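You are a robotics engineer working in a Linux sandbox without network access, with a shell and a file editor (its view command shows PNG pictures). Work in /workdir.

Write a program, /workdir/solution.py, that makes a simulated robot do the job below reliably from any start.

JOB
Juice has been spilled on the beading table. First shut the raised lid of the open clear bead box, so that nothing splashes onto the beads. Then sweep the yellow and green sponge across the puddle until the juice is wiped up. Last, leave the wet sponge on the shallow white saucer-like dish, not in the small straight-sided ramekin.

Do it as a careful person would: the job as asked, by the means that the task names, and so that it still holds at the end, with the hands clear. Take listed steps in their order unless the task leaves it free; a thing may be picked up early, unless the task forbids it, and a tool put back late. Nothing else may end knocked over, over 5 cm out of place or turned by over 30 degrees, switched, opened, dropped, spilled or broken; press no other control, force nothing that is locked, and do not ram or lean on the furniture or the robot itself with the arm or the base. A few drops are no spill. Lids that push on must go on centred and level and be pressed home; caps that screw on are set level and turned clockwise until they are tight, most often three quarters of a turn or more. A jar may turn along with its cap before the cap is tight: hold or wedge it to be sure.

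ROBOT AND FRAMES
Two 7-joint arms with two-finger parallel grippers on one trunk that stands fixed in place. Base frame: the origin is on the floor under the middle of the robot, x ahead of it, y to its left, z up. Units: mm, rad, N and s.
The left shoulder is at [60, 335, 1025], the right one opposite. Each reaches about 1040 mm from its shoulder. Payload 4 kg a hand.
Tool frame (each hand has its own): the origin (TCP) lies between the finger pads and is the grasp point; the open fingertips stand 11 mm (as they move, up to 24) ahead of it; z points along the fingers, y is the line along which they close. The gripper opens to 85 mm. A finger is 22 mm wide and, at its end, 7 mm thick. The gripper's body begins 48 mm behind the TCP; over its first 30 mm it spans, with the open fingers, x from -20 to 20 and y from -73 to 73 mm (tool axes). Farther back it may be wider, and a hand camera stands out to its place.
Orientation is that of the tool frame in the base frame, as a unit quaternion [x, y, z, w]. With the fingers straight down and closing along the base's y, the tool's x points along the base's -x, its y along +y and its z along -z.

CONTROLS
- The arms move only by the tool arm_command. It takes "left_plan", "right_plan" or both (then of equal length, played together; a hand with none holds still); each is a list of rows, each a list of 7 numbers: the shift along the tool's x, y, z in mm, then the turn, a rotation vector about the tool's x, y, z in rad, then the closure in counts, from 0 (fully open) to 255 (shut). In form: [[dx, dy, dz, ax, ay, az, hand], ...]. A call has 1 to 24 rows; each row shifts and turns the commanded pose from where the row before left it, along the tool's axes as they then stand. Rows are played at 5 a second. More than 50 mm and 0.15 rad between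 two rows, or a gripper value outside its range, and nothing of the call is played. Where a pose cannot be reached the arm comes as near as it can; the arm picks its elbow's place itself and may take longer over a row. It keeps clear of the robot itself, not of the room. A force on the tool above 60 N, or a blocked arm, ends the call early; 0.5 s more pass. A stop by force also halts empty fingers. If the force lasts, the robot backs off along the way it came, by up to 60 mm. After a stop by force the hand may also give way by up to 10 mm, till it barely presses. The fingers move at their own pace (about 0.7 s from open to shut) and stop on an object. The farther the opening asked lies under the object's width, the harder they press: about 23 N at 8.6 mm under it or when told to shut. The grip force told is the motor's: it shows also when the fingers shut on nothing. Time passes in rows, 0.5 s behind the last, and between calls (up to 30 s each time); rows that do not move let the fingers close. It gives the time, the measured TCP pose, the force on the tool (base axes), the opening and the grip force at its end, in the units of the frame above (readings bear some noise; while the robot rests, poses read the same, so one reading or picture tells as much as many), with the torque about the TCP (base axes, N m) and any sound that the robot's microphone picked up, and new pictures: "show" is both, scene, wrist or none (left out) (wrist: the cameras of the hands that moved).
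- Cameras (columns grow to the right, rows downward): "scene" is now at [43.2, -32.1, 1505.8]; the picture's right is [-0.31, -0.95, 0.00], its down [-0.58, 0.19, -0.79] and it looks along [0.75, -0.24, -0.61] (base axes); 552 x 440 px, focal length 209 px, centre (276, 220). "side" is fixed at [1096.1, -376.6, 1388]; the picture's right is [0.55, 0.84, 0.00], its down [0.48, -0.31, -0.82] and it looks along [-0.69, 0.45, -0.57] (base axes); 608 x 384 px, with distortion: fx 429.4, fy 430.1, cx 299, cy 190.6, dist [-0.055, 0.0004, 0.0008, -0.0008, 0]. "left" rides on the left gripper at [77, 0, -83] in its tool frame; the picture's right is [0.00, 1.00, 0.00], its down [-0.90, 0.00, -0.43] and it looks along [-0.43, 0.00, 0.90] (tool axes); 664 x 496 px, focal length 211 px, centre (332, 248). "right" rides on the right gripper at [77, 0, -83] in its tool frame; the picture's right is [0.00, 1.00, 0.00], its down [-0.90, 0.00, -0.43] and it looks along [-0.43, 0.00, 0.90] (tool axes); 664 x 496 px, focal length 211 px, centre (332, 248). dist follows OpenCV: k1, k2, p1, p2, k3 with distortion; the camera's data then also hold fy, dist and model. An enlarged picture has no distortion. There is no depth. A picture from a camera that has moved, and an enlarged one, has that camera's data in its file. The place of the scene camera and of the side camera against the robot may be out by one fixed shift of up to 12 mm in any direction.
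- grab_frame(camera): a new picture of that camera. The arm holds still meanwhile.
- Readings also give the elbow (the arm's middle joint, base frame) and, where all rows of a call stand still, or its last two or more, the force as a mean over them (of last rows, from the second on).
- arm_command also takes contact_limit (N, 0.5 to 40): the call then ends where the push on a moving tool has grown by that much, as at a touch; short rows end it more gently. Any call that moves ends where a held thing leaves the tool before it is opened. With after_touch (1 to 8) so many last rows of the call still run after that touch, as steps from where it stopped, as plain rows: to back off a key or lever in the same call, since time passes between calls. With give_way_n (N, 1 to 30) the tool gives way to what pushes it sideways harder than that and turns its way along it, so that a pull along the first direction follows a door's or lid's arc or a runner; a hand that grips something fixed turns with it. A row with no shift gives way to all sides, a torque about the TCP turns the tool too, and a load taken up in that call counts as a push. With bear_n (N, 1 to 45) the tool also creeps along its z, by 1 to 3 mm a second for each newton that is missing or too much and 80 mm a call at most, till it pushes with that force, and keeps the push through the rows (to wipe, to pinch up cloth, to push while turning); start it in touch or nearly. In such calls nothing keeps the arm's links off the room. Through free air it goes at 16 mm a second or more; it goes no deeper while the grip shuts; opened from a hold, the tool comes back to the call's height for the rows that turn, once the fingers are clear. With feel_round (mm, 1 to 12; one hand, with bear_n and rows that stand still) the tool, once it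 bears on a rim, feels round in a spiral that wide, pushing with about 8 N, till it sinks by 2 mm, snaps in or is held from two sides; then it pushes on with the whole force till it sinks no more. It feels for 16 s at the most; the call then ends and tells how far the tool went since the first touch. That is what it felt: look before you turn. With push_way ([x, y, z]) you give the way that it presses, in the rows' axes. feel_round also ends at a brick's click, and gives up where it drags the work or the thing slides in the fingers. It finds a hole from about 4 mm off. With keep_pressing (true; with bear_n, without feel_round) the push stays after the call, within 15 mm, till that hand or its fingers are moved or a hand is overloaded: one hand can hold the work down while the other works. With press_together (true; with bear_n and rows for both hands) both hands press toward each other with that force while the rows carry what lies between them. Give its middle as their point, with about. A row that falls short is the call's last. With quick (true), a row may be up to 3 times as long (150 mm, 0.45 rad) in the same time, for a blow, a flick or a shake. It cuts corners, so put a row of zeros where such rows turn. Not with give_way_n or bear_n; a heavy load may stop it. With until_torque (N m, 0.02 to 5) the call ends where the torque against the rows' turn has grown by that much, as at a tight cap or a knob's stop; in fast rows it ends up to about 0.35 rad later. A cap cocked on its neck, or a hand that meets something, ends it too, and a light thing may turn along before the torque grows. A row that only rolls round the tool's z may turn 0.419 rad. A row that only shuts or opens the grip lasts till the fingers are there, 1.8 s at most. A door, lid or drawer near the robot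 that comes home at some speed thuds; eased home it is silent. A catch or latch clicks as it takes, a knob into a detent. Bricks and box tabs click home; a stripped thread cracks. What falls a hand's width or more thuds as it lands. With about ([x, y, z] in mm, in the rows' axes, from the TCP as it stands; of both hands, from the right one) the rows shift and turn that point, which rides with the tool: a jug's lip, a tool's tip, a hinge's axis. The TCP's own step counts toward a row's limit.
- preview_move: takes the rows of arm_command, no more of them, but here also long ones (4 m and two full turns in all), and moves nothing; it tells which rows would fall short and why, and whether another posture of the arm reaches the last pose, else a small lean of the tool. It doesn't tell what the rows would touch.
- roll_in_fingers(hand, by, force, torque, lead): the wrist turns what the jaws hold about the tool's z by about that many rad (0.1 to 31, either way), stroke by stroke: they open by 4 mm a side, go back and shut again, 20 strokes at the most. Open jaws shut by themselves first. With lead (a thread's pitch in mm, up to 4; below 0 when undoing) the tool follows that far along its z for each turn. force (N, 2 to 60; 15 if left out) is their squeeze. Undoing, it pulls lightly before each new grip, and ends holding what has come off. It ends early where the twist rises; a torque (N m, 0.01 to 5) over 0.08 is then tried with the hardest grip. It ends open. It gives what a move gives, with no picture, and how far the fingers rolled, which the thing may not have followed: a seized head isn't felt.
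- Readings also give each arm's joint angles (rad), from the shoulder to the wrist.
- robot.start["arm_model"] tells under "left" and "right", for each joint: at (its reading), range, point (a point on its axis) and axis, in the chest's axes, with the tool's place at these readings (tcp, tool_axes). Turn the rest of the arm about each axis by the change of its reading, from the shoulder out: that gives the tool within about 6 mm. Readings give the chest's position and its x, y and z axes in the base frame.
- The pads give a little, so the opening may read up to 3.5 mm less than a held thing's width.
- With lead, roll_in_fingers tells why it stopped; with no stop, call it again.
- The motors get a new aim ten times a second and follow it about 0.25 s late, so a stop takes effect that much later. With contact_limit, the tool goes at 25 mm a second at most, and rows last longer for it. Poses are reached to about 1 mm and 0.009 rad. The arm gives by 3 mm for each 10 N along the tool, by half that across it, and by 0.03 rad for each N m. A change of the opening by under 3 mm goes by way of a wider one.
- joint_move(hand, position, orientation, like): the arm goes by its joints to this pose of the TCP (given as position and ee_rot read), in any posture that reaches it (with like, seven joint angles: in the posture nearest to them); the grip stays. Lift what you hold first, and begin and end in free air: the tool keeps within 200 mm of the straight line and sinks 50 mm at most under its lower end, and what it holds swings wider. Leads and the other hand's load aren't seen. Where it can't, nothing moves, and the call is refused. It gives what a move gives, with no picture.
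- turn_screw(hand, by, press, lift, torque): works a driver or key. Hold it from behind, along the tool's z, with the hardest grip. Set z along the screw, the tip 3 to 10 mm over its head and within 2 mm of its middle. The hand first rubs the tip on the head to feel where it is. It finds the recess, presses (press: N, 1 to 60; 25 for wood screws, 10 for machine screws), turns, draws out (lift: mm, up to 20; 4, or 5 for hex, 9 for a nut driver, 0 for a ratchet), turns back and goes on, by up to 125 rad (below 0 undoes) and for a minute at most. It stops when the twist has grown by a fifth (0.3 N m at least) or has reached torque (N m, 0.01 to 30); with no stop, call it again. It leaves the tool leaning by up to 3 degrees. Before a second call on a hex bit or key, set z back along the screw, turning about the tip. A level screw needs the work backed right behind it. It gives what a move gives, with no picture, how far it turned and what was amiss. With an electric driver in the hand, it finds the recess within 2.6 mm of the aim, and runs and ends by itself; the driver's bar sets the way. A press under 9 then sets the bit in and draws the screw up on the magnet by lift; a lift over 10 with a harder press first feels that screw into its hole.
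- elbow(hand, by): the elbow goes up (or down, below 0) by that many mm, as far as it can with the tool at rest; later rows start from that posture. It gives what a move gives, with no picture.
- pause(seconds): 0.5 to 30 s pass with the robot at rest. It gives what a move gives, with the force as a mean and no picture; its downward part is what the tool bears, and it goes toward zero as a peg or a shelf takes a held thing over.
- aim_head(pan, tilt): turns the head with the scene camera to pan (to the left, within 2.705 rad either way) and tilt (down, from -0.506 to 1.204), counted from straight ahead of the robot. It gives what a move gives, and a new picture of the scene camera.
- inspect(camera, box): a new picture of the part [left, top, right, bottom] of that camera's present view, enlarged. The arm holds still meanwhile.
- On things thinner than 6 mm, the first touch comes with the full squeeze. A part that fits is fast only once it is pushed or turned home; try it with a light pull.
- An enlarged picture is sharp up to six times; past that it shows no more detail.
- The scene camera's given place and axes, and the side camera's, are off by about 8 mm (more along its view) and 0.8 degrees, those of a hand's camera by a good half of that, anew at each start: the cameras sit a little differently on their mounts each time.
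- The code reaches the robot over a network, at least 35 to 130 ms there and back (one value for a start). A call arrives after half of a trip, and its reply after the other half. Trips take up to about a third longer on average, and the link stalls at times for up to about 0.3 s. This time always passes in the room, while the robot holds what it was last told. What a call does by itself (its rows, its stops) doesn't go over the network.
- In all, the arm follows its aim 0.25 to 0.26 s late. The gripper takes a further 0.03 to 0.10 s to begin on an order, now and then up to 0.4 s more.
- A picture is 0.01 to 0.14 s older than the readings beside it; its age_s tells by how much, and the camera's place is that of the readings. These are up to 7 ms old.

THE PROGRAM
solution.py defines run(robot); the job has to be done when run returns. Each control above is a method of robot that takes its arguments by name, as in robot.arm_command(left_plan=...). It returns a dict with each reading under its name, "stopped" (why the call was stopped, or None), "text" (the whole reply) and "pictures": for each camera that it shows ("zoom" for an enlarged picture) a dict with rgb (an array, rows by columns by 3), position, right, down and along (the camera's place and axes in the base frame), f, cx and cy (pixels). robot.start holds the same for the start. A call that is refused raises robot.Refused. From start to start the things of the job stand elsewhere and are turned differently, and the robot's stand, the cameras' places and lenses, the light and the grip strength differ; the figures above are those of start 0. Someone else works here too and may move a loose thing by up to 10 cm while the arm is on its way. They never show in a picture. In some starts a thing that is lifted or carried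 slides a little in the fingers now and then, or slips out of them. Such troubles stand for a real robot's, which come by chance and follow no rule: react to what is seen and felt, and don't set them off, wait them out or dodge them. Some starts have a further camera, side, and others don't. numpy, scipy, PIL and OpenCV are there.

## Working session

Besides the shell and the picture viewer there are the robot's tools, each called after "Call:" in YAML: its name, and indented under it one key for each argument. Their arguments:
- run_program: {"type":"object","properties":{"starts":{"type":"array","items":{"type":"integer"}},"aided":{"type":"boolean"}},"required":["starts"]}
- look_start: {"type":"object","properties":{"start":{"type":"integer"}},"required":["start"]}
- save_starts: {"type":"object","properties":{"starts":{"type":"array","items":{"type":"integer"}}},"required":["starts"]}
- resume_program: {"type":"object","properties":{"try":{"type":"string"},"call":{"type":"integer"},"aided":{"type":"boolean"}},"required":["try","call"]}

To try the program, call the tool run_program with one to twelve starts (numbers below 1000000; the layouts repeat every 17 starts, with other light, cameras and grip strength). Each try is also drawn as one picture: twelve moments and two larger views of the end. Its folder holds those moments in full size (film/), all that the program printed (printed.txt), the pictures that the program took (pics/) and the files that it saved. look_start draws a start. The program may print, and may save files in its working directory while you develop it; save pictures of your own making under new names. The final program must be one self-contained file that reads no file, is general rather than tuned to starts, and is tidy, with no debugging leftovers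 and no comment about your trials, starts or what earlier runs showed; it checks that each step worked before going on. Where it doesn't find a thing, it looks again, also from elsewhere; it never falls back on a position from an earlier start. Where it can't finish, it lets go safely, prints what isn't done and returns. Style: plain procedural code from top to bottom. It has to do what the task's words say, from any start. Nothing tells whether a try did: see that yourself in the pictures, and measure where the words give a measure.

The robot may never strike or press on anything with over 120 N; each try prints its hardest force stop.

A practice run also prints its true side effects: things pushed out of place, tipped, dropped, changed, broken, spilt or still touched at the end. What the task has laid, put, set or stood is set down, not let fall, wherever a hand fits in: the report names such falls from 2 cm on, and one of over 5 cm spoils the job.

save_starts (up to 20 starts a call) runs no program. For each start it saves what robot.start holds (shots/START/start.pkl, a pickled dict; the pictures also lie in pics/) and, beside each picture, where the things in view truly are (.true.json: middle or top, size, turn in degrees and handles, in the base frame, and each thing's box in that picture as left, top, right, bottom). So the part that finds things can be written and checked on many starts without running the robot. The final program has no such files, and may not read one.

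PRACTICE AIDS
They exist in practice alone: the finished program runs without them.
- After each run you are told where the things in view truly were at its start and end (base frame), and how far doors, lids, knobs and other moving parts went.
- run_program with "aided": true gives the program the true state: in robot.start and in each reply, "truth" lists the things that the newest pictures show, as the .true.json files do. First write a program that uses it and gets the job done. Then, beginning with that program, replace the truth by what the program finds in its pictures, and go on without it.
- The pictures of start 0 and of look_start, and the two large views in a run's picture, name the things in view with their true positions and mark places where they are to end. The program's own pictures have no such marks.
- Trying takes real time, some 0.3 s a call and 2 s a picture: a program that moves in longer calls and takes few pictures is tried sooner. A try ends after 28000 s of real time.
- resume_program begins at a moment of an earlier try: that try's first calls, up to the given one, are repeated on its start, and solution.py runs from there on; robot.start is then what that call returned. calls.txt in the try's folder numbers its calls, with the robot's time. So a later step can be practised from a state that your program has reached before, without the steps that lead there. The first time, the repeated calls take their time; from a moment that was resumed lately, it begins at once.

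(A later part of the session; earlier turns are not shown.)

Call:
run_program:
  starts: [68,85,102,119,18,19,23,33]

```text
start 68: the program ran to its end; ended at 106 s after 53 calls; force stops 0; side effects: none; picture: runs/011_start68/film.png
truly, at the start (base frame, mm): far bead box lid middle [771.0, 5.0, 864.0], turned to 100.0 degrees (shut 0.0, open 115.0); sponge middle [666.0, -31.0, 756.0]; repair dish middle [537.0, -231.0, 752.0], turned 115.0 degrees
truly, at the end (base frame, mm): far bead box lid middle [771.0, 109.0, 778.0], turned to -0.0 degrees (shut 0.0, open 115.0); sponge middle [535.0, -230.0, 779.0]; repair dish middle [537.0, -231.0, 752.0], turned 115.0 degrees; short bracelet bar middle [552.0, 552.0, 803.0], turned -142.0 degrees; bracelet price sign middle [562.0, 548.0, 804.0], turned -142.0 degrees; blue link middle [686.0, 617.0, 908.0], turned to 0.0 degrees (shut 0.0, open 75.0); blue link middle [650.0, 625.0, 886.0], turned to 0.0 degrees (shut 0.0, open 75.0); navy blue bead middle [621.0, 313.0, 748.0], turned 2.0 degrees; aqua bead middle [623.0, 288.0, 749.0], turned -98.0 degrees; navy blue bead middle [632.0, 313.0, 748.0], turned 156.0 degrees; navy blue bead middle [631.0, 304.0, 748.0], turned 42.0 degrees; aqua bead middle [623.0, 276.0, 749.0], turned -109.0 degrees; blue link middle [723.0, 636.0, 924.0], turned to 0.0 degrees (shut 0.0, open 75.0); navy blue bead middle [642.0, 314.0, 748.0], turned 71.0 degrees; aqua bead middle [637.0, 288.0, 749.0], turned 11.0 degrees; navy blue bead middle [642.0, 303.0, 748.0], turned 159.0 degrees
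truly, parts that move: far bead box lid turns from 0 (shut) to 115 (open) degrees: 100 at the start, -0 to 100 on the way, -0 at the end; blue link turns from 0 (shut) to 75 (open) degrees: 0 at the start, 0 to 0 on the way, 0 at the end; blue link turns from 0 (shut) to 75 (open) degrees: 0 at the start, 0 to 0 on the way, 0 at the end; blue link turns from 0 (shut) to 75 (open) degrees: 0 at the start, 0 to 0 on the way, 0 at the end; blue link turns from 0 (shut) to 75 (open) degrees: 0 at the start, 0 to 0 on the way, 0 at the end; silver link turns from 0 (shut) to 75 (open) degrees: 0 at the start, 0 to 0 on the way, 0 at the end; near bead box lid turns from 0 (shut) to 115 (open) degrees: -0 at the start, -0 to -0 on the way, -0 at the end

start 85: the program ran to its end; ended at 154 s after 79 calls; force stops 0; side effects: none; picture: runs/011_start85/film.png
truly, at the start (base frame, mm): far bead box lid middle [771.0, 5.0, 864.0], turned to 100.0 degrees (shut 0.0, open 115.0); sponge middle [666.0, -31.0, 756.0]; repair dish middle [537.0, -231.0, 752.0], turned 115.0 degrees
truly, at the end (base frame, mm): far bead box lid middle [771.0, 109.0, 778.0], turned to -0.0 degrees (shut 0.0, open 115.0); sponge middle [534.0, -215.0, 778.0]; repair dish middle [538.0, -212.0, 752.0], turned 117.0 degrees; short bracelet bar middle [552.0, 552.0, 803.0], turned -142.0 degrees; bracelet price sign middle [562.0, 548.0, 804.0], turned -142.0 degrees; silver link middle [848.0, 506.0, 1078.0], turned to -0.1 degrees (shut 0.0, open 75.0); blue link middle [686.0, 617.0, 908.0], turned to 0.0 degrees (shut 0.0, open 75.0); blue link middle [650.0, 625.0, 886.0], turned to 0.0 degrees (shut 0.0, open 75.0); navy blue bead middle [632.0, 324.0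, 748.0], turned -158.0 degrees; aqua bead middle [623.0, 288.0, 749.0], turned -98.0 degrees; navy blue bead middle [632.0, 313.0, 748.0], turned 156.0 degrees; navy blue bead middle [631.0, 304.0, 748.0], turned 42.0 degrees; aqua bead middle [623.0, 276.0, 749.0], turned -109.0 degrees; blue link middle [723.0, 636.0, 924.0], turned to 0.0 degrees (shut 0.0, open 75.0); aqua bead middle [637.0, 288.0, 749.0], turned 11.0 degrees; navy blue bead middle [642.0, 303.0, 748.0], turned 159.0 degrees
truly, parts that move: far bead box lid turns from 0 (shut) to 115 (open) degrees: 100 at the start, -0 to 100 on the way, -0 at the end; silver link turns from 0 (shut) to 75 (open) degrees: -0.1 at the start, -0.1 to -0.1 on the way, -0.1 at the end; blue link turns from 0 (shut) to 75 (open) degrees: 0 at the start, 0 to 0 on the way, 0 at the end; blue link turns from 0 (shut) to 75 (open) degrees: 0 at the start, 0 to 0 on the way, 0 at the end; blue link turns from 0 (shut) to 75 (open) degrees: 0 at the start, 0 to 0 on the way, 0 at the end; blue link turns from 0 (shut) to 75 (open) degrees: 0 at the start, 0 to 0 on the way, 0 at the end; near bead box lid turns from 0 (shut) to 115 (open) degrees: -0 at the start, -0 to -0 on the way, -0 at the end
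wipe_up: the sponge slipped out
wipe_up: the right hand was stopped: stopped in row 4 (right hand): the held thing left the tool; the commanded pose is now the measured one

start 102: the program ran to its end; ended at 107 s after 51 calls; force stops 0; side effects: none; picture: runs/011_start102/film.png
truly, at the start (base frame, mm): far bead box lid middle [771.0, 6.0, 864.0], turned to 100.0 degrees (shut 0.0, open 115.0); sponge middle [666.0, -31.0, 756.0]; repair dish middle [537.0, -231.0, 752.0], turned 115.0 degrees
truly, at the end (base frame, mm): far bead box lid middle [772.0, 110.0, 778.0], turned to -0.0 degrees (shut 0.0, open 115.0); sponge middle [534.0, -230.0, 778.0]; repair dish middle [537.0, -231.0, 752.0], turned 115.0 degrees; short bracelet bar middle [552.0, 552.0, 803.0], turned -142.0 degrees; bracelet price sign middle [562.0, 548.0, 804.0], turned -142.0 degrees; blue link middle [686.0, 617.0, 908.0], turned to 0.0 degrees (shut 0.0, open 75.0); blue link middle [650.0, 625.0, 886.0], turned to 0.0 degrees (shut 0.0, open 75.0); navy blue bead middle [621.0, 313.0, 748.0], turned 2.0 degrees; aqua bead middle [623.0, 288.0, 749.0], turned -98.0 degrees; navy blue bead middle [631.0, 304.0, 748.0], turned 42.0 degrees; aqua bead middle [623.0, 276.0, 749.0], turned -109.0 degrees; blue link middle [723.0, 636.0, 924.0], turned to 0.0 degrees (shut 0.0, open 75.0); aqua bead middle [637.0, 288.0, 749.0], turned 11.0 degrees; blue link middle [622.0, 649.0, 857.0], turned to 0.0 degrees (shut 0.0, open 75.0); aqua bead middle [637.0, 278.0, 749.0], turned 172.0 degrees; aqua bead middle [635.0, 262.0, 749.0], turned 0.0 degrees
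truly, parts that move: far bead box lid turns from 0 (shut) to 115 (open) degrees: 100 at the start, -0 to 100 on the way, -0 at the end; blue link turns from 0 (shut) to 75 (open) degrees: 0 at the start, 0 to 0 on the way, 0 at the end; blue link turns from 0 (shut) to 75 (open) degrees: 0 at the start, 0 to 0 on the way, 0 at the end; blue link turns from 0 (shut) to 75 (open) degrees: 0 at the start, 0 to 0 on the way, 0 at the end; blue link turns from 0 (shut) to 75 (open) degrees: 0 at the start, 0 to 0 on the way, 0 at the end; silver link turns from 0 (shut) to 75 (open) degrees: 0 at the start, 0 to 0 on the way, 0 at the end; near bead box lid turns from 0 (shut) to 115 (open) degrees: -0 at the start, -0 to -0 on the way, -0 at the end; blue link turns from 0 (shut) to 75 (open) degrees: 0 at the start, 0 to 0 on the way, 0 at the end

start 119: the program ran to its end; ended at 105 s after 51 calls; force stops 0; side effects: none; picture: runs/011_start119/film.png
truly, at the start (base frame, mm): far bead box lid middle [771.0, 5.0, 864.0], turned to 100.0 degrees (shut 0.0, open 115.0); sponge middle [666.0, -31.0, 756.0]; repair dish middle [537.0, -231.0, 752.0], turned 115.0 degrees
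truly, at the end (base frame, mm): far bead box lid middle [772.0, 110.0, 778.0], turned to -0.0 degrees (shut 0.0, open 115.0); sponge middle [535.0, -232.0, 779.0]; repair dish middle [537.0, -231.0, 752.0], turned 115.0 degrees; short bracelet bar middle [552.0, 552.0, 803.0], turned -142.0 degrees; bracelet price sign middle [562.0, 548.0, 804.0], turned -142.0 degrees; blue link middle [686.0, 617.0, 908.0], turned to 0.0 degrees (shut 0.0, open 75.0); blue link middle [650.0, 625.0, 886.0], turned to 0.0 degrees (shut 0.0, open 75.0); navy blue bead middle [621.0, 303.0, 748.0], turned -136.0 degrees; navy blue bead middle [632.0, 324.0, 748.0], turned -158.0 degrees; aqua bead middle [623.0, 288.0, 749.0], turned -98.0 degrees; aqua bead middle [623.0, 276.0, 749.0], turned -109.0 degrees; navy blue bead middle [642.0, 314.0, 748.0], turned 71.0 degrees; blue link middle [723.0, 636.0, 924.0], turned to 0.0 degrees (shut 0.0, open 75.0); aqua bead middle [637.0, 288.0, 749.0], turned 11.0 degrees; navy blue bead middle [642.0, 303.0, 748.0], turned 159.0 degrees; blue link middle [622.0, 649.0, 857.0], turned to 0.0 degrees (shut 0.0, open 75.0)
truly, parts that move: far bead box lid turns from 0 (shut) to 115 (open) degrees: 100 at the start, -0 to 100 on the way, -0 at the end; blue link turns from 0 (shut) to 75 (open) degrees: 0 at the start, 0 to 0 on the way, 0 at the end; blue link turns from 0 (shut) to 75 (open) degrees: 0 at the start, 0 to 0 on the way, 0 at the end; blue link turns from 0 (shut) to 75 (open) degrees: 0 at the start, 0 to 0 on the way, 0 at the end; blue link turns from 0 (shut) to 75 (open) degrees: 0 at the start, 0 to 0 on the way, 0 at the end; near bead box lid turns from 0 (shut) to 115 (open) degrees: -0 at the start, -0 to -0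 on the way, -0 at the end; blue link turns from 0 (shut) to 75 (open) degrees: 0 at the start, 0 to 0 on the way, 0 at the end

start 18: the program ran to its end; ended at 110 s after 51 calls; force stops 0; side effects: none; picture: runs/011_start18/film.png
truly, at the start (base frame, mm): far bead box lid middle [821.0, 105.0, 864.0], turned to 100.0 degrees (shut 0.0, open 115.0); sponge middle [626.0, 64.0, 756.0]; repair dish middle [555.0, -132.0, 752.0], turned 39.0 degrees
truly, at the end (base frame, mm): far bead box lid middle [822.0, 210.0, 778.0], turned to -0.0 degrees (shut 0.0, open 115.0); sponge middle [552.0, -131.0, 779.0]; repair dish middle [555.0, -132.0, 752.0], turned 39.0 degrees; short bracelet bar middle [602.0, 652.0, 803.0], turned -142.0 degrees
truly, parts that move: far bead box lid turns from 0 (shut) to 115 (open) degrees: 100 at the start, -0 to 100 on the way, -0 at the end; near bead box lid turns from 0 (shut) to 115 (open) degrees: -0 at the start, -0 to -0 on the way, -0 at the end

start 19: the program ran to its end; ended at 106 s after 51 calls; force stops 0; side effects: none; picture: runs/011_start19/film.png
truly, at the start (base frame, mm): far bead box lid middle [771.0, 55.0, 864.0], turned to 100.0 degrees (shut 0.0, open 115.0); sponge middle [495.0, -80.0, 756.0]; repair dish middle [526.0, -210.0, 752.0], turned -177.0 degrees
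truly, at the end (base frame, mm): far bead box lid middle [773.0, 160.0, 778.0], turned to -0.0 degrees (shut 0.0, open 115.0); sponge middle [526.0, -210.0, 779.0]; repair dish middle [526.0, -210.0, 752.0], turned -177.0 degrees; short bracelet bar middle [552.0, 602.0, 803.0], turned -142.0 degrees; aqua bead middle [623.0, 326.0, 749.0], turned -109.0 degrees; bracelet price sign middle [562.0, 598.0, 804.0], turned -142.0 degrees; aqua bead middle [637.0, 328.0, 749.0], turned 172.0 degrees; aqua bead middle [635.0, 312.0, 749.0], turned 0.0 degrees; aqua bead middle [635.0, 297.0, 749.0], turned -35.0 degrees; aqua bead middle [651.0, 325.0, 749.0], turned -108.0 degrees; aqua bead middle [648.0, 296.0, 749.0], turned 44.0 degrees; blue link middle [686.0, 667.0, 908.0], turned to 0.0 degrees (shut 0.0, open 75.0); blue link middle [650.0, 675.0, 886.0], turned to 0.0 degrees (shut 0.0, open 75.0); near bead box lid middle [743.0, 348.0, 778.0], turned to -0.0 degrees (shut 0.0, open 115.0)
truly, parts that move: far bead box lid turns from 0 (shut) to 115 (open) degrees: 100 at the start, -0 to 100 on the way, -0 at the end; blue link turns from 0 (shut) to 75 (open) degrees: 0 at the start, 0 to 0 on the way, 0 at the end; blue link turns from 0 (shut) to 75 (open) degrees: 0 at the start, 0 to 0 on the way, 0 at the end; near bead box lid turns from 0 (shut) to 115 (open) degrees: -0 at the start, -0 to -0 on the way, -0 at the end

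start 23: the program ran to its end; ended at 108 s after 55 calls; force stops 0; side effects: none; picture: runs/011_start23/film.png
truly, at the start (base frame, mm): far bead box lid middle [871.0, 5.0, 864.0], turned to 100.0 degrees (shut 0.0, open 115.0); sponge middle [664.0, -62.0, 756.0]; repair dish middle [798.0, -314.0, 752.0], turned 80.0 degrees
truly, at the end (base frame, mm): far bead box lid middle [872.0, 110.0, 778.0], turned to -0.0 degrees (shut 0.0, open 115.0); sponge middle [797.0, -314.0, 779.0]; repair dish middle [798.0, -314.0, 752.0], turned 80.0 degrees; short bracelet bar middle [652.0, 552.0, 803.0], turned -142.0 degrees; bracelet price sign middle [662.0, 548.0, 804.0], turned -142.0 degrees
truly, parts that move: far bead box lid turns from 0 (shut) to 115 (open) degrees: 100 at the start, -0 to 100 on the way, -0 at the end; near bead box lid turns from 0 (shut) to 115 (open) degrees: -0 at the start, -0 to -0 on the way, -0 at the end

start 33: the program ran to its end; ended at 110 s after 53 calls; force stops 0; side effects: none; picture: runs/011_start33/film.png
truly, at the start (base frame, mm): far bead box lid middle [771.0, 55.0, 864.0], turned to 100.0 degrees (shut 0.0, open 115.0); sponge middle [719.0, 12.0, 756.0]; repair dish middle [501.0, -220.0, 752.0], turned 175.0 degrees
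truly, at the end (base frame, mm): far bead box lid middle [771.0, 158.0, 778.0], turned to -0.0 degrees (shut 0.0, open 115.0); sponge middle [500.0, -220.0, 779.0]; repair dish middle [501.0, -220.0, 752.0], turned 175.0 degrees; short bracelet bar middle [552.0, 602.0, 803.0], turned -142.0 degrees; aqua bead middle [623.0, 338.0, 749.0], turned -98.0 degrees; aqua bead middle [623.0, 326.0, 749.0], turned -109.0 degrees; bracelet price sign middle [562.0, 598.0, 804.0], turned -142.0 degrees; aqua bead middle [637.0, 338.0, 749.0], turned 11.0 degrees; aqua bead middle [637.0, 328.0, 749.0], turned 172.0 degrees; aqua bead middle [635.0, 312.0, 749.0], turned 0.0 degrees; aqua bead middle [635.0, 297.0, 749.0], turned -35.0 degrees; aqua bead middle [651.0, 325.0, 749.0], turned -108.0 degrees; aqua bead middle [648.0, 296.0, 749.0], turned 44.0 degrees; aqua bead middle [649.0, 271.0, 749.0], turned -119.0 degrees; blue link middle [686.0, 667.0, 908.0], turned to 0.0 degrees (shut 0.0, open 75.0); blue link middle [650.0, 675.0, 886.0], turned to 0.0 degrees (shut 0.0, open 75.0)
truly, parts that move: far bead box lid turns from 0 (shut) to 115 (open) degrees: 100 at the start, -0 to 100 on the way, -0 at the end; blue link turns from 0 (shut) to 75 (open) degrees: 0 at the start, 0 to 0 on the way, 0 at the end; blue link turns from 0 (shut) to 75 (open) degrees: 0 at the start, 0 to 0 on the way, 0 at the end; near bead box lid turns from 0 (shut) to 115 (open) degrees: -0 at the start, -0 to -0 on the way, -0 at the end; blue link turns from 0 (shut) to 75 (open) degrees: 0 at the start, 0 to 0 on the way, 0 at the end
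```

```bash
cd /workdir && ls runs | tail -20 && cat runs/011_start85/printed.txt && cat runs/011_start85/log.txt | cut -c1-220
```

```text
010_start68
010_start72
010_start73
010_start76
010_start77
010_start78
010_start79
010_start80
010_start81
010_start82
010_start83
010_start84
011_start102
011_start119
011_start18
011_start19
011_start23
011_start33
011_start68
011_start85
wipe_up: the sponge slipped out
wipe_up: the right hand was stopped: stopped in row 4 (right hand): the held thing left the tool; the commanded pose is now the measured one
camera_shift: [-2.5 -6.2 -8.4]
camera_shift: [-4.  -4.5 -3.2]
move: left t=18.3 [ 616.4  209.6 1134. ] err[ 0.4 -0.4 -1.7] F[-0.3, 0.2, 0.1] w=85.3 g=0.2  
look: #0
move: left t=20.5 [ 614.5   12.  1137.4] err[-1.5  2.   1.7] F[0.5, -0.3, -0.1] w=85.3 g=0.1  
look: #1
table_height: 741.0
find_open_box: (array([772. , 111.3, 740. ,   0.2]), np.float64(101.0))
move: left t=26.7 [571.9 -14.8 997.2] err[ 1.3 -4.2  0.3] F[-0.4, -0.5, 0.3] w=85.3 g=0.1  
look: #2
move: left t=32.2 [654.7  -1.3 925.7] err[-0.1  2.2 -0.9] F[0.3, 0.2, -0.8] w=85.3 g=0.0  
move: left t=41.1 [653.1 148.6 824.6] err[-1.2  1.1 -0.8] F[0.4, 0.6, -0.5] w=53.2 g=0.4  
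move: left t=44.5 [595.1 147.  825. ] err[ 0.2 -1.4  0.4] F[-0.3, 0.2, -0.1] w=53.2 g=0.1  ['heard: click']
move: left t=45.8 [594.4 148.4 885.4] err[-0.7  1.4 -0.6] F[0.1, 0.1, -0.8] w=53.2 g=0.1  
move: left t=48.6 [ 581.1  149.7 1078.6] err[ 3.1 -1.6  1.9] F[0.9, 0.0, 0.4] w=85.2 g=0.0  
look: #3
lid_is_down: True
move: left t=51.3 [696.8 174.5 829.5] err[-1.8  2.5 -2.4] F[1.4, -0.1, -0.2] w=0.2 g=26.0  
move: left t=53.8 [698.2 172.  806. ] err[-0.4  0.  14.1] F[0.5, 0.0, 0.6] w=0.2 g=22.8 stopped in row 10 (left hand): the force on the tool changed by as much as was asked; the commanded pose now lies on the row's line,
move: left t=55.5 [698.2 170.8 930.4] err[ 0.  -1.2 -0.6] F[-0.6, 0.9, 0.6] w=0.2 g=26.3  
move: left t=58.1 [ 479.4  361.5 1139.6] err[-0.6  1.5 -0.4] F[0.4, -0.2, -0.2] w=85.1 g=0.0  
move: right t=60.5 [ 557.9  -99.8 1155. ] err[-0.7  0.2  0. ] F[0.5, 0.2, -0.9] w=85.0 g=0.1  
look: #4
find_sponge: (array([667.5, -29.9, 766. ]), 172.56673431396484)
find_dish: [ 537.  -230.   763.1]
find_puddle: (3764, array([ 663., -189.]), array([ 738., -106.]))
move: right t=63.4 [663.4 -30.6 931.8] err[ 1.3 -1.4  1.7] F[0.0, -0.4, -0.8] w=74.2 g=0.0  
move: right t=64.8 [662.2 -28.5 830.6] err[ 0.1  0.7 -0.5] F[0.5, -1.4, 0.1] w=74.2 g=0.0  
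look: #5
find_sponge: (array([668. , -30.3, 770. ]), 172.67335510253906)
move: right t=66.2 [660.5 -31.9 805.3] err[-1.6  1.2 -0.8] F[-0.3, 0.8, -0.9] w=74.2 g=0.1  
move: right t=68.0 [662.5 -32.3 786.4] err[ 0.4  0.8 17.3] F[0.5, -0.5, 1.2] w=74.2 g=0.1 stopped in row 6 (right hand): the force on the tool changed by as much as was asked; the commanded pose now lies on the row's lin
move: right t=69.1 [662.  -31.6 807.3] err[-0.5  0.7  1.2] F[-0.8, 0.0, -0.4] w=74.2 g=0.1  
move: right t=70.1 [662.2 -35.3 806.7] err[0.4 0.3 0.6] F[-0.4, 0.9, -0.2] w=74.2 g=0.3  
move: right t=72.6 [661.9 -34.5 770.5] err[0.1 1.1 1.4] F[-0.7, 1.1, 2.5] w=75.1 g=1.5  
set_fingers: right t=73.8 [661.6 -32.5 773.9] err F[-1.3, 2.6, 6.1] w=44.1 g=7.2  
move: right t=74.9 [661.1 -35.7 800.9] err[-0.5 -3.2 -5.2] F[-0.6, 0.8, -0.4] w=42.4 g=2.4  
move: right t=76.0 [660.8 -35.7 806.3] err[-0.3  0.   0.2] F[-0.1, 0.7, 0.1] w=42.4 g=1.9  
move: right t=77.6 [696.  -75.8 805.1] err[ 0.5 -0.8 -1. ] F[-0.4, -0.5, 0.8] w=42.4 g=2.4  
move: right t=79.5 [696.6 -76.3 790.3] err[ 0.6 -0.5 27.8] F[0.8, 0.4, 0.9] w=42.7 g=3.2 stopped in row 6 (right hand): the force on the tool changed by as much as was asked; the commanded pose now lies on the row's line
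look: #6
held_offset: [6.4 5.6 0. ]
find_dish: None
move: right t=83.5 [ 694.5 -225.3  785.6] err[-0.1  0.3 -4.7] F[0.1, 1.2, 2.2] w=42.2 g=2.8  
look: #7
held_offset: [6.1 8.  0. ]
find_dish: None
move: right t=87.6 [695.3 -86.5 786.5] err[ 0.4 -3.5  0.9] F[-0.1, -1.8, 3.0] w=42.7 g=3.4  
look: #8
held_offset: [5.9 2.9 0. ]
find_dish: None
move: right t=91.4 [ 694.8 -218.6  784.8] err[-0.3  4.3 -1.7] F[-0.3, 2.0, 2.5] w=42.4 g=2.8  
look: #9
held_offset: [6.4 8.7 0. ]
find_dish: None
move: right t=95.3 [695.6 -88.7 786.3] err[ 1.  -5.   1.5] F[0.4, -1.9, 2.8] w=42.8 g=4.1  
move: right t=96.3 [694.3 -83.6 805.6] err[-1.3  5.1 -0.5] F[-0.1, 0.3, 0.6] w=42.1 g=1.3  
move: right t=98.5 [ 570.9 -154.   805.5] err[-0.7 -1.7 -0.6] F[0.5, -0.3, -0.7] w=42.1 g=0.8  
move RAISED the right hand was stopped: stopped in row 4 (right hand): the held thing left the tool; the commanded pose is now the measured one
move: right t=101.1 [ 570.4 -153.6  926.4] err[-2.2 -0.3 -3.7] F[0.4, 0.0, 0.2] w=41.7 g=0.0  
move: right t=103.3 [ 558.6  -98.7 1155.4] err[0.  1.3 0.4] F[0.0, 0.2, 0.6] w=85.2 g=0.0  
look: #10
find_sponge: (array([ 527.4, -140.9,  764.7]), 19.138286590576172)
find_dish: [ 538.  -230.   763.1]
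move: right t=106.1 [ 520.9 -144.3  930.8] err[-1.3 -1.6  0.7] F[0.1, 0.0, 0.0] w=73.8 g=0.0  
move: right t=107.5 [ 522.9 -142.4  830.1] err[ 0.7  0.3 -1. ] F[-0.3, -0.1, 0.0] w=73.8 g=0.1  
look: #11
find_sponge: (array([ 530.3, -141.3,  780.9]), 19.869421005249023)
move: right t=108.9 [ 525.4 -143.1  806.8] err[0.3 0.1 0.7] F[-0.7, 0.8, -0.6] w=73.8 g=0.0  
move: right t=111.4 [ 524.9 -143.1  767.8] err[-0.2  0.1 -1.3] F[-0.2, -0.1, 1.0] w=74.3 g=0.6  
set_fingers: right t=113.1 [ 527.2 -145.3  773.4] err F[-0.8, -3.5, 8.8] w=43.4 g=9.9  
move: right t=114.7 [ 526.7 -144.   800.7] err[-0.5  1.3 -5.4] F[0.2, -0.1, 0.0] w=43.4 g=6.9  
move: right t=115.8 [ 525.2 -142.8  807.5] err[-1.5  1.2  1.4] F[0.1, 1.3, 0.4] w=43.4 g=6.2  
move: right t=118.4 [695.6 -75.3 804.9] err[ 0.1 -0.3 -1.2] F[-0.3, 0.1, 0.0] w=43.4 g=6.5  
move: right t=121.2 [695.9 -76.4 773.2] err[ 0.3 -1.1 10.7] F[-0.2, -0.7, 1.6] w=43.4 g=6.3 stopped in row 11 (right hand): the force on the tool changed by as much as was asked; the commanded pose now lies on the row's 
look: #12
held_offset: [12.1 -0.5  0. ]
find_dish: None
move: right t=125.2 [ 687.6 -218.1  770.5] err[-1.3  1.4 -2.7] F[0.0, 1.7, 2.8] w=43.7 g=7.2  
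look: #13
held_offset: [13.2  0.2  0. ]
find_dish: None
move: right t=129.3 [689.1 -79.2 768.7] err[ 1.3 -4.  -1.8] F[0.7, -1.5, 3.4] w=43.6 g=7.3  
look: #14
held_offset: [13.8 -3.2  0. ]
find_dish: None
move: right t=133.1 [ 687.3 -211.9  769.5] err[0.1 4.9 0.8] F[-0.2, 1.8, 3.3] w=44.2 g=8.0  
look: #15
held_offset: [12.9  0.5  0. ]
find_dish: None
move: right t=137.0 [689.1 -80.3 768.6] err[ 1.  -4.8 -0.9] F[0.1, -1.8, 2.5] w=44.2 g=6.3  
move: right t=138.0 [688.8 -77.  806.7] err[-0.3  3.3  0.6] F[-0.1, -0.5, 0.1] w=43.6 g=6.2  
move: right t=140.3 [ 564.3 -145.   805. ] err[-0.8 -0.8 -1.1] F[0.1, 0.5, 0.3] w=43.6 g=6.6  
look: #16
held_offset: [12.5 -0.2  0. ]
find_dish: [ 538.  -212.   763.1]
juice_left: 0
move: right t=142.3 [ 491.4 -211.7  806.4] err[0.9 0.1 0.3] F[0.5, 0.4, 0.8] w=43.6 g=6.7  
look: #17
held_offset: [12.2  0.2  0. ]
find_dish: [ 539.  -211.   763.1]
move: right t=143.9 [ 527.  -210.5  806.3] err[0.2 0.7 0.2] F[0.3, 0.3, -0.3] w=43.6 g=6.5  
look: #18
find_dish: [ 538.  -212.   763.1]
move: right t=146.0 [ 527.3 -211.2  788.9] err[ 0.3 -0.7 26.4] F[-0.1, -1.5, 1.8] w=43.6 g=6.7 stopped in row 6 (right hand): the force on the tool changed by as much as was asked; the commanded pose now lies on the row'
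set_fingers: right t=147.1 [ 527.1 -211.3  788.8] err F[-0.5, -0.9, 0.1] w=75.0 g=0.0  
move: right t=149.3 [ 528. -211.  848.] err[ 0.9  0.3 -0.8] F[-0.1, 0.1, 0.4] w=75.0 g=0.0  
look: #19
find_sponge: (array([ 536.7, -213.6,  793.7]), 173.37364196777344)
find_dish: [ 538.7 -211.6  763.1]
move: right t=151.0 [ 525.9 -211.4  932.3] err[-2.1 -0.4  2.2] F[-0.7, -0.2, 0.8] w=75.0 g=0.0  
move: right t=153.3 [ 482.  -359.3 1136.8] err[ 2.   0.7 -3.2] F[0.5, -0.2, 0.3] w=75.0 g=0.0  
move: left t=154.3 [ 479.9  360.1 1140. ] err[-0.1  0.1  0. ] F[0.4, 0.2, -0.9] w=85.1 g=0.0  
```

```bash
cd /workdir && cat src/p0_head.py src/p3_motion.py src/p4_job.py
```

```text
"""Shut the open bead box, wipe up the juice with the sponge and leave the sponge on the dish.

The left hand shuts the lid and the right hand works the sponge. Lengths are in mm, angles in degrees.
A box is [x, y, table height, yaw of its hinge]; the box lies to the left of that heading.
"""
from types import SimpleNamespace

import cv2
import numpy as np
from scipy.optimize import minimize
from scipy.spatial.transform import Rotation

UP = np.array([0.0, 0.0, 1.0])
SHOULDER = {"left": np.array([60.0, 335.0, 1025.0]), "right": np.array([60.0, -335.0, 1025.0])}
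PARK = {"left": np.array([480.0, 360.0, 1140.0]), "right": np.array([480.0, -360.0, 1140.0])}
PARK_JOINTS = [0.0, 0.3, 0.0, 1.25, 0.0, 1.6, 0.0]                      # elbow up, joints far from their limits
AREA_CORNER, AREA_SIZE = np.array([350.0, -600.0]), (800.0, 1200.0)     # what the arms can reach
CAMERA_MOUNT = np.array([77.0, 0.0, -83.0])                             # in the tool frame
ABOVE_FINGERS = [141, 0, 523, 285]                                      # of a hand camera's picture
SURVEY_HEIGHT = 1240.0                                                  # of a hand camera, over the floor

# Sizes of the things.
CELL, DIVIDER_TOP = 42.3, 35.0
LID_LENGTH, LID_WIDTH, HINGE_HEIGHT, LID_TOP = 258.0, 173.0, 37.0, 39.5
SPONGE_LENGTH, SPONGE_WIDTH, SPONGE_HEIGHT = 92.0, 62.0, 31.0
DISH_RADIUS, DISH_HEIGHT = 55.0, 23.0


# Closures of the fingers. The sponge is soft: a harder grip would crush it and squeeze it out sideways.
OPEN, ROUND_SPONGE, ROUND_LID, GRIP, SHUT = 0, 33, 95, 130, 255

# The hand at work: its lean, where its pads and tips then are from the TCP, and the TCP's heights over the table.
GRIP_TILT, PAD_AHEAD, FINGERTIP_DROP = 30.0, 5.5, 26.4
CARRY_HEIGHT, SAFE_HEIGHT = 66.0, 190.0


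def require(condition, trouble):
    """End the present try at a step where a check fails."""
    if not condition:
        raise RuntimeError(trouble)


# ---------------------------------------------------------------- moving and looking

def tool(yaw=0.0, tilt=0.0, roll=0.0):
    """A hand whose camera is on the side it heads for; tilt leans its fingers that way and roll to the right."""
    return Rotation.from_euler("ZXY", [yaw, -roll, -tilt], degrees=True) * Rotation.from_quat([1, 0, 0, 0])


def pose(bot, hand):
    return np.array(bot.last[hand + "_position"]), Rotation.from_quat(bot.last[hand + "_ee_rot"])


def move(bot, hand, way, step=40.0, **options):
    """Lead the tool through these poses. False where a contact_limit ended it on the way."""
    place, turn = pose(bot, hand)
    rows = []
    for goal, goal_turn in way:
        twist = (turn.inv() * goal_turn).as_rotvec()
        count = int(max(np.linalg.norm(goal - place) / step, np.linalg.norm(twist) / 0.13)) + 1
        for _ in range(count):
            rows.append([*turn.inv().apply((goal - place) / count), *(twist / count)])
            turn = turn * Rotation.from_rotvec(twist / count)
        place = goal
    plan = [[*map(float, row), bot.closure[hand]] for row in rows + [np.zeros(6)]]
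    for first in range(0, len(plan), 24):
        bot.last = bot.robot.arm_command(**{hand + "_plan": plan[first:first + 24]}, **options)
        if bot.last["stopped"] and "contact_limit" in options:
            return False
        require(not bot.last["stopped"], f"the {hand} hand was stopped: {bot.last['stopped']}")
    require(np.linalg.norm(pose(bot, hand)[0] - place) < 25, f"the {hand} hand cannot reach its aim")
    return True


def shift(bot, hand, by, **options):
    place, turn = pose(bot, hand)
    return move(bot, hand, [(place + by, turn)], **options)


def rise(bot, hand, z):
    if pose(bot, hand)[0][2] < z - 3:
        shift(bot, hand, (z - pose(bot, hand)[0][2]) * UP)


def set_fingers(bot, hand, closure):
    bot.closure[hand] = closure
    bot.last = bot.robot.arm_command(**{hand + "_plan": [[0, 0, 0, 0, 0, 0, closure]]})


def look(bot, hand, box=None):
    """A picture of that hand's camera, enlarged to the box if one is given, with the camera's true place."""
    if box:
        pic = bot.robot.inspect(camera=hand, box=box)["pictures"]["zoom"]
    else:
        pic = bot.robot.grab_frame(camera=hand)["pictures"][hand]
    return dict(pic, position=pic["position"] + bot.camera_shift[hand] @ axes_of(pic))


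def look_from(bot, hand, camera_place, tilt):
    """Bring the open hand's camera to this place and take a picture of what lies clear of the fingers."""
    turn = tool(tilt=tilt)
    bot.closure[hand] = OPEN
    move(bot, hand, [(np.array(camera_place) - turn.apply(CAMERA_MOUNT), turn)])
    return look(bot, hand, ABOVE_FINGERS)


def get_ready(bot):
    """Bring the arms to the park pose, rolled round so that the hand cameras are on the far side."""
    for hand in ("left", "right"):
        bot.last = bot.robot.joint_move(hand=hand, position=PARK[hand].tolist(), orientation=tool().as_quat().tolist(),
                                        like=PARK_JOINTS)
        require(not bot.last["stopped"], f"the {hand} hand was stopped: {bot.last['stopped']}")


# ---------------------------------------------------------------- step 1: the lid

def survey_boxes(bot):
    """Look for the open box, from more places if need be. Gives the box and its lid's angle, or None."""
    for x, y in ((660, 110), (620, 310), (580, 20)):
        pics = [with_ridges(look_from(bot, "left", [x, y + side, SURVEY_HEIGHT], 20)) for side in (100, -100)]
        bot.table = bot.table or table_height(*pics)
        found = bot.table and find_open_box(pics, bot.table)
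        if found:
            return found
    return None


def far_end(box):
    """1 where the hinge heads away from the robot, -1 where it heads toward it."""
    return 1 if heading(box[3])[0] > 0 else -1


def round_lid(box, angle):
    """The pose with one finger on each side of the lid's near end; as it sinks, the lid rests on the lower finger."""
    side = far_end(box)
    turn = tool(box[3] + 90 * (1 - side), 50, side * np.clip((90 - angle) / 2, -10, 40))
    tip = lid_point(box, angle, side * (26 - LID_LENGTH / 2), 140)
    return tip - turn.apply([0, -side * 30.5 * np.clip((70 - angle) / 40, 0, 1), 19]), turn


def lower_lid(bot, box, angle):
    """Take the lid between the fingers and ease it down till it is nearly shut."""
    place, turn = round_lid(box, angle)
    move(bot, "left", [(place - turn.apply([0, 0, 110]), turn)])
    pics = [with_ridges(look(bot, "left", ABOVE_FINGERS))]
    now = fit_grid(pics, box)
    require(grid_score(pics, now) > 0.25 and np.linalg.norm(now[:2] - box[:2]) < 15, "the box is not where it was")
    require(move(bot, "left", [(place, turn)], step=15, contact_limit=5), "the fingers met something beside the lid")
    bot.closure["left"] = ROUND_LID
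    arc = [round_lid(box, a) for a in np.linspace(angle - 5, 8, 19)]
    require(move(bot, "left", arc, step=15, contact_limit=12), "the lid does not give way")


def leave_box(bot):
    """Where the left hand is down at the box, draw it out past the lid's near end and lift it."""
    place = pose(bot, "left")[0]
    if bot.box is not None and place[2] < bot.table + HINGE_HEIGHT + LID_WIDTH:
        inward = far_end(bot.box) * heading(bot.box[3])
        depth = (place - bot.box[:3]) @ inward + LID_LENGTH / 2 + 48
        shift(bot, "left", -max(depth, 0) * inward, step=5)
        rise(bot, "left", bot.table + 145)


def lid_is_down(bot):
    """Whether the lid's edges show lying on the box rather than raised. Notes where the box stands now."""
    leave_box(bot)
    for offset in ([-150, 40], [-100, -20], [-180, 100]):
        pics = [with_ridges(look_from(bot, "left", [*(bot.box[:2] + offset), bot.table + 440], 20))]
        box = fit_grid(pics, bot.box)
        if grid_score(pics, box) > 0.3:
            bot.box = np.array([*box[:2], *bot.box[2:]])
            raised = max(lid_score(pics, box, angle) for angle in np.arange(50.0, 119.0))
            if lid_score(pics, box, 0, "thin") > raised:
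                return True
    return False


def press_lid(bot):
    """Press the lid home near its catch. The touch has to come at a shut lid's height, and tells the table's."""
    turn = tool(tilt=GRIP_TILT)
    touch = lid_point(bot.box, 0, -60 * far_end(bot.box), 150) - turn.apply([0, 0, 24])
    touch[2] = bot.table + LID_TOP + FINGERTIP_DROP
    bot.closure["left"] = SHUT
    move(bot, "left", [(touch + 70 * UP, turn), (touch + 25 * UP, turn)])
    touched = not move(bot, "left", [(touch - 15 * UP, turn)], step=4, contact_limit=6)
    error = pose(bot, "left")[0][2] - touch[2]
    rise(bot, "left", bot.table + SAFE_HEIGHT)
    require(touched and abs(error) < 10, "the lid does not lie at a shut lid's height")
    bot.table += error


def shut_lid(bot):
    if bot.box is None or not lid_is_down(bot):
        found = survey_boxes(bot)
        require(found, "no open box is in sight")
        bot.box, angle = found
        lower_lid(bot, bot.box, angle)
        require(lid_is_down(bot), "the lid is still up")
    press_lid(bot)
    bot.closure["left"] = OPEN
    move(bot, "left", [(PARK["left"], tool())])


# ---------------------------------------------------------------- holding the sponge

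def survey_table(bot):
    """Look down on the table for the sponge, the dish and the puddle. Gives the sponge's top and yaw."""
    sponge = dish = None
    for x, y in ((620, -100), (620, -330), (580, 60), (720, -200)):
        pic = look_from(bot, "right", [x, y, bot.table + 510], 10)
        sponge = sponge or find_sponge(pic, bot.table)
        if dish is None:
            dish = find_dish(pic, bot.table)
        if bot.spill is None:
            bot.spill = bot.juice = find_puddle(pic, bot.table)
        if sponge and dish is not None and bot.spill is not None:
            break
    require(sponge, "the sponge is not in sight")
    require(bot.spill is not None, "the puddle is not in sight")
    bot.dish = dish
    return sponge


def holding(bot):
    return bot.closure["right"] == GRIP and bot.last["right_gripper_force"] > 2


def box_distance(box, point):
    offset = [(point[:2] - box[:2]) @ heading(box[3] + turn)[:2] for turn in (0, 90)]
    return np.linalg.norm(np.maximum(np.abs(offset) - [LID_LENGTH / 2, LID_WIDTH / 2], 0))


def grip_pose(middle, yaw, z):
    """The pose at height z for a sponge with this middle, heading along it away from the shoulder."""
    away = middle - SHOULDER["right"]
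    bearing = np.degrees(np.arctan2(away[1], away[0]))
    yaw = bearing + (yaw - bearing + 90) % 180 - 90
    return np.array([*middle[:2], z]) - PAD_AHEAD * heading(yaw), tool(yaw, GRIP_TILT)


def hover_over_sponge(bot):
    """Follow the sponge till it is seen to lie right under the hand. Gives the middle of its top and its yaw."""
    rise(bot, "right", bot.table + SAFE_HEIGHT)
    top, yaw = survey_table(bot)
    bot.closure["right"] = ROUND_SPONGE
    move(bot, "right", [grip_pose(top, yaw, bot.table + SAFE_HEIGHT)])
    for _ in range(5):
        move(bot, "right", [grip_pose(top, yaw, max(top[2], bot.table + SPONGE_HEIGHT) + 60)])
        seen = find_sponge(look(bot, "right"), bot.table)
        require(seen, "the sponge is not where it was")
        steady = np.linalg.norm(seen[0][:2] - top[:2]) < 3
        top, yaw = seen
        if steady:
            break
    if top[2] < bot.table + SPONGE_HEIGHT + 12:
        top[2] = bot.table + SPONGE_HEIGHT
    return top, yaw


def pick_up_sponge(bot):
    """Grip the sponge gently by its sides and lift it a little. Beside the box, a finger keeps close to the sponge."""
    top, yaw = hover_over_sponge(bot)
    boxward = min(heading(yaw + 90), heading(yaw - 90), key=lambda side: box_distance(bot.box, top + side))
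    tight = box_distance(bot.box, top + boxward * SPONGE_WIDTH / 2) < 28
    for aside in (3.5, 6, 1.5, 8) if tight else (0,):
        middle = top - aside * boxward
        rise(bot, "right", top[2] + 35)
        move(bot, "right", [grip_pose(middle, yaw, top[2] + 35)], step=15)
        move(bot, "right", [grip_pose(middle, yaw, top[2] - 2)], step=5, contact_limit=4)
        down = pose(bot, "right")[0][2] < top[2] + 6
        if down:
            break
    require(down, "the fingers met something beside the sponge")
    set_fingers(bot, "right", GRIP)
    require(holding(bot), "the fingers closed on nothing")
    bot.held = PAD_AHEAD * heading(0)
    rise(bot, "right", max(bot.table + CARRY_HEIGHT, top[2] + 12))
    require(holding(bot), "the sponge slipped out")


def carry(bot, goal):
    """Carry the sponge low, round the box, till its middle is over the goal and the hand heads straight ahead."""
    start, turn = pose(bot, "right")
    yaw = np.degrees(np.arctan2(*turn.apply([1, 0, 0])[1::-1]))
    end = np.array([*goal[:2], bot.table + CARRY_HEIGHT]) - bot.held
    way = []
    for t in np.linspace(0, 1, int(np.linalg.norm(end - start) / 25) + 2)[:-1]:
        place = np.array([*(start + t * (end - start))[:2], max(start[2], end[2])])
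        outward = np.array([*(place[:2] - bot.box[:2]), 0])
        while box_distance(bot.box, place) < 80:
            place += 2 * outward / np.linalg.norm(outward)
        way.append((place, tool(yaw * (1 - t), GRIP_TILT)))
    move(bot, "right", way + [(end, tool(0, GRIP_TILT))], step=30)
    require(holding(bot), "the sponge slipped out")


def watch(bot):
    """Note how the sponge sits in the hand and where the dish is now. Gives the picture and whether the dish shows."""
    pic = look(bot, "right")
    held = held_offset(pic, pose(bot, "right")[0])
    if held is not None and np.linalg.norm(held) < SPONGE_LENGTH / 2:
        bot.held = held
    dish = None if bot.dish is None else find_dish(pic, bot.table, 0.65, bot.dish[:2] - 180, (360, 360))
    if dish is not None:
        bot.dish = dish
    return pic, dish is not None


def dish_is_under(pic, table, point, within):
    """Whether the bits of rim that show beside the sponge belong to a dish about this point."""
    dish = find_dish(pic, table, 0.45, point[:2] - 80, (160, 160))
    return dish is not None and np.linalg.norm(dish[:2] - point[:2]) < within


def lower_sponge(bot):
    """Lower the sponge till it touches. Gives whether it did."""
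    depth = pose(bot, "right")[0][2] - bot.table - FINGERTIP_DROP + 4
    return not shift(bot, "right", -depth * UP, step=4, contact_limit=2)


def let_go(bot):
    set_fingers(bot, "right", ROUND_SPONGE)
    shift(bot, "right", 60 * UP, step=10)


# ---------------------------------------------------------------- step 2: the juice

def stroke_end(bot, x, edge, side):
    """Where a stroke toward that side ends: past the juice's edge, as far as the box and the dish leave room."""
    for past in np.arange(SPONGE_WIDTH / 2, 12 - SPONGE_WIDTH / 2, -2.0):
        end = np.array([x, edge + side * past])
        flank = end + np.outer([-1, 0, 1], [SPONGE_LENGTH / 2, 0]) + [0, side * SPONGE_WIDTH / 2]
        clear_of_dish = bot.dish is None or np.linalg.norm(flank - bot.dish[:2], axis=1).min() > DISH_RADIUS + 20
        if clear_of_dish and min(box_distance(bot.box, point) for point in flank) > 15:
            break
    return end


def sweep(bot, x, right, left):
    """Set the sponge down beside the juice and sweep it to and fro between these two edges with a light push."""
    carry(bot, stroke_end(bot, x, left, 1))
    require(lower_sponge(bot), "the sponge did not touch the table")
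    for edge, side in ((right, -1), (left, 1)) * 2:
        watch(bot)
        place, turn = pose(bot, "right")
        end = np.array([*stroke_end(bot, x, edge, side), place[2]]) - bot.held
        move(bot, "right", [(end, tool(0, GRIP_TILT))], step=10, bear_n=3, push_way=turn.inv().apply(-UP).tolist())
        require(holding(bot), "the sponge slipped out")
    rise(bot, "right", bot.table + CARRY_HEIGHT)


def wipe_up(bot):
    if not holding(bot):
        pick_up_sponge(bot)
    rise(bot, "right", bot.table + CARRY_HEIGHT)
    (near, right), (far, left) = bot.juice.min(0), bot.juice.max(0)
    swath = min(far - near + 1, SPONGE_LENGTH - 8)
    for x in np.linspace(near + swath / 2, far - swath / 2, int((far - near) / swath) + 1):
        sweep(bot, x, right, left)
    carry(bot, [bot.spill[:, 0].min() - 85, bot.spill[:, 1].mean()])
    bot.juice = juice_left(watch(bot)[0], bot.table, bot.spill)
    require(len(bot.juice) == 0, "juice is left on the table")


# ---------------------------------------------------------------- step 3: the dish

def centre_over_dish(bot):
    """Look at the dish from just behind till it is seen to stay put, then bring the sponge over it. False if lost."""
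    for _ in range(5):
        before = bot.dish
        for offset in ([-35, 0], [-20, 90]):
            carry(bot, before[:2] + offset)
            if watch(bot)[1]:
                break
        else:
            return False
        if np.linalg.norm(bot.dish - before) < 5:
            carry(bot, bot.dish)
            if dish_is_under(look(bot, "right"), bot.table, bot.dish, 6):
                return True
    return False


def leave_on_dish(bot):
    if not holding(bot):
        pick_up_sponge(bot)
    centred = bot.dish is not None and centre_over_dish(bot)
    if not centred:
        carry(bot, bot.spill.mean(0))
    lower_sponge(bot)
    let_go(bot)
    require(centred, "the dish is not in sight, so the sponge was put down for a look from above")
    pic = look(bot, "right")
    sponge = find_sponge(pic, bot.table)
    require(sponge and dish_is_under(pic, bot.table, sponge[0], 18), "the sponge does not lie in the dish's middle")


# ---------------------------------------------------------------- the job

def clear_hands(bot):
    """Set down what is still held and bring both hands away from the table."""
    if holding(bot):
        lower_sponge(bot)
        let_go(bot)
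    leave_box(bot)
    for hand in ("right", "left"):
        if bot.table:
            rise(bot, hand, bot.table + SAFE_HEIGHT)
        move(bot, hand, [(PARK[hand], tool())])


def attempt(bot, step, tries):
    """Try a step till its checks pass. Gives whether they did."""
    for _ in range(tries):
        try:
            step(bot)
            return True
        except (RuntimeError, bot.robot.Refused) as trouble:
            print(f"{step.__name__}: {trouble}")
    return False


def run(robot):
    bot = SimpleNamespace(robot=robot, last=robot.start, closure={"left": OPEN, "right": OPEN},
                          camera_shift={hand: camera_shift(robot.start, hand) for hand in ("left", "right")},
                          table=None, box=None, dish=None, spill=None, juice=None, held=None)
    shut = attempt(bot, get_ready, 2) and attempt(bot, shut_lid, 3)
    wiped = shut and attempt(bot, wipe_up, 8)
    laid = (wiped or holding(bot)) and attempt(bot, leave_on_dish, 6)
    clear = attempt(bot, clear_hands, 2)
    for done, what in ((shut, "shutting the lid"), (wiped, "wiping up the juice"),
                       (laid, "leaving the sponge on the dish"), (clear, "clearing the hands")):
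        if not done:
            print(f"Not done: {what}")
```

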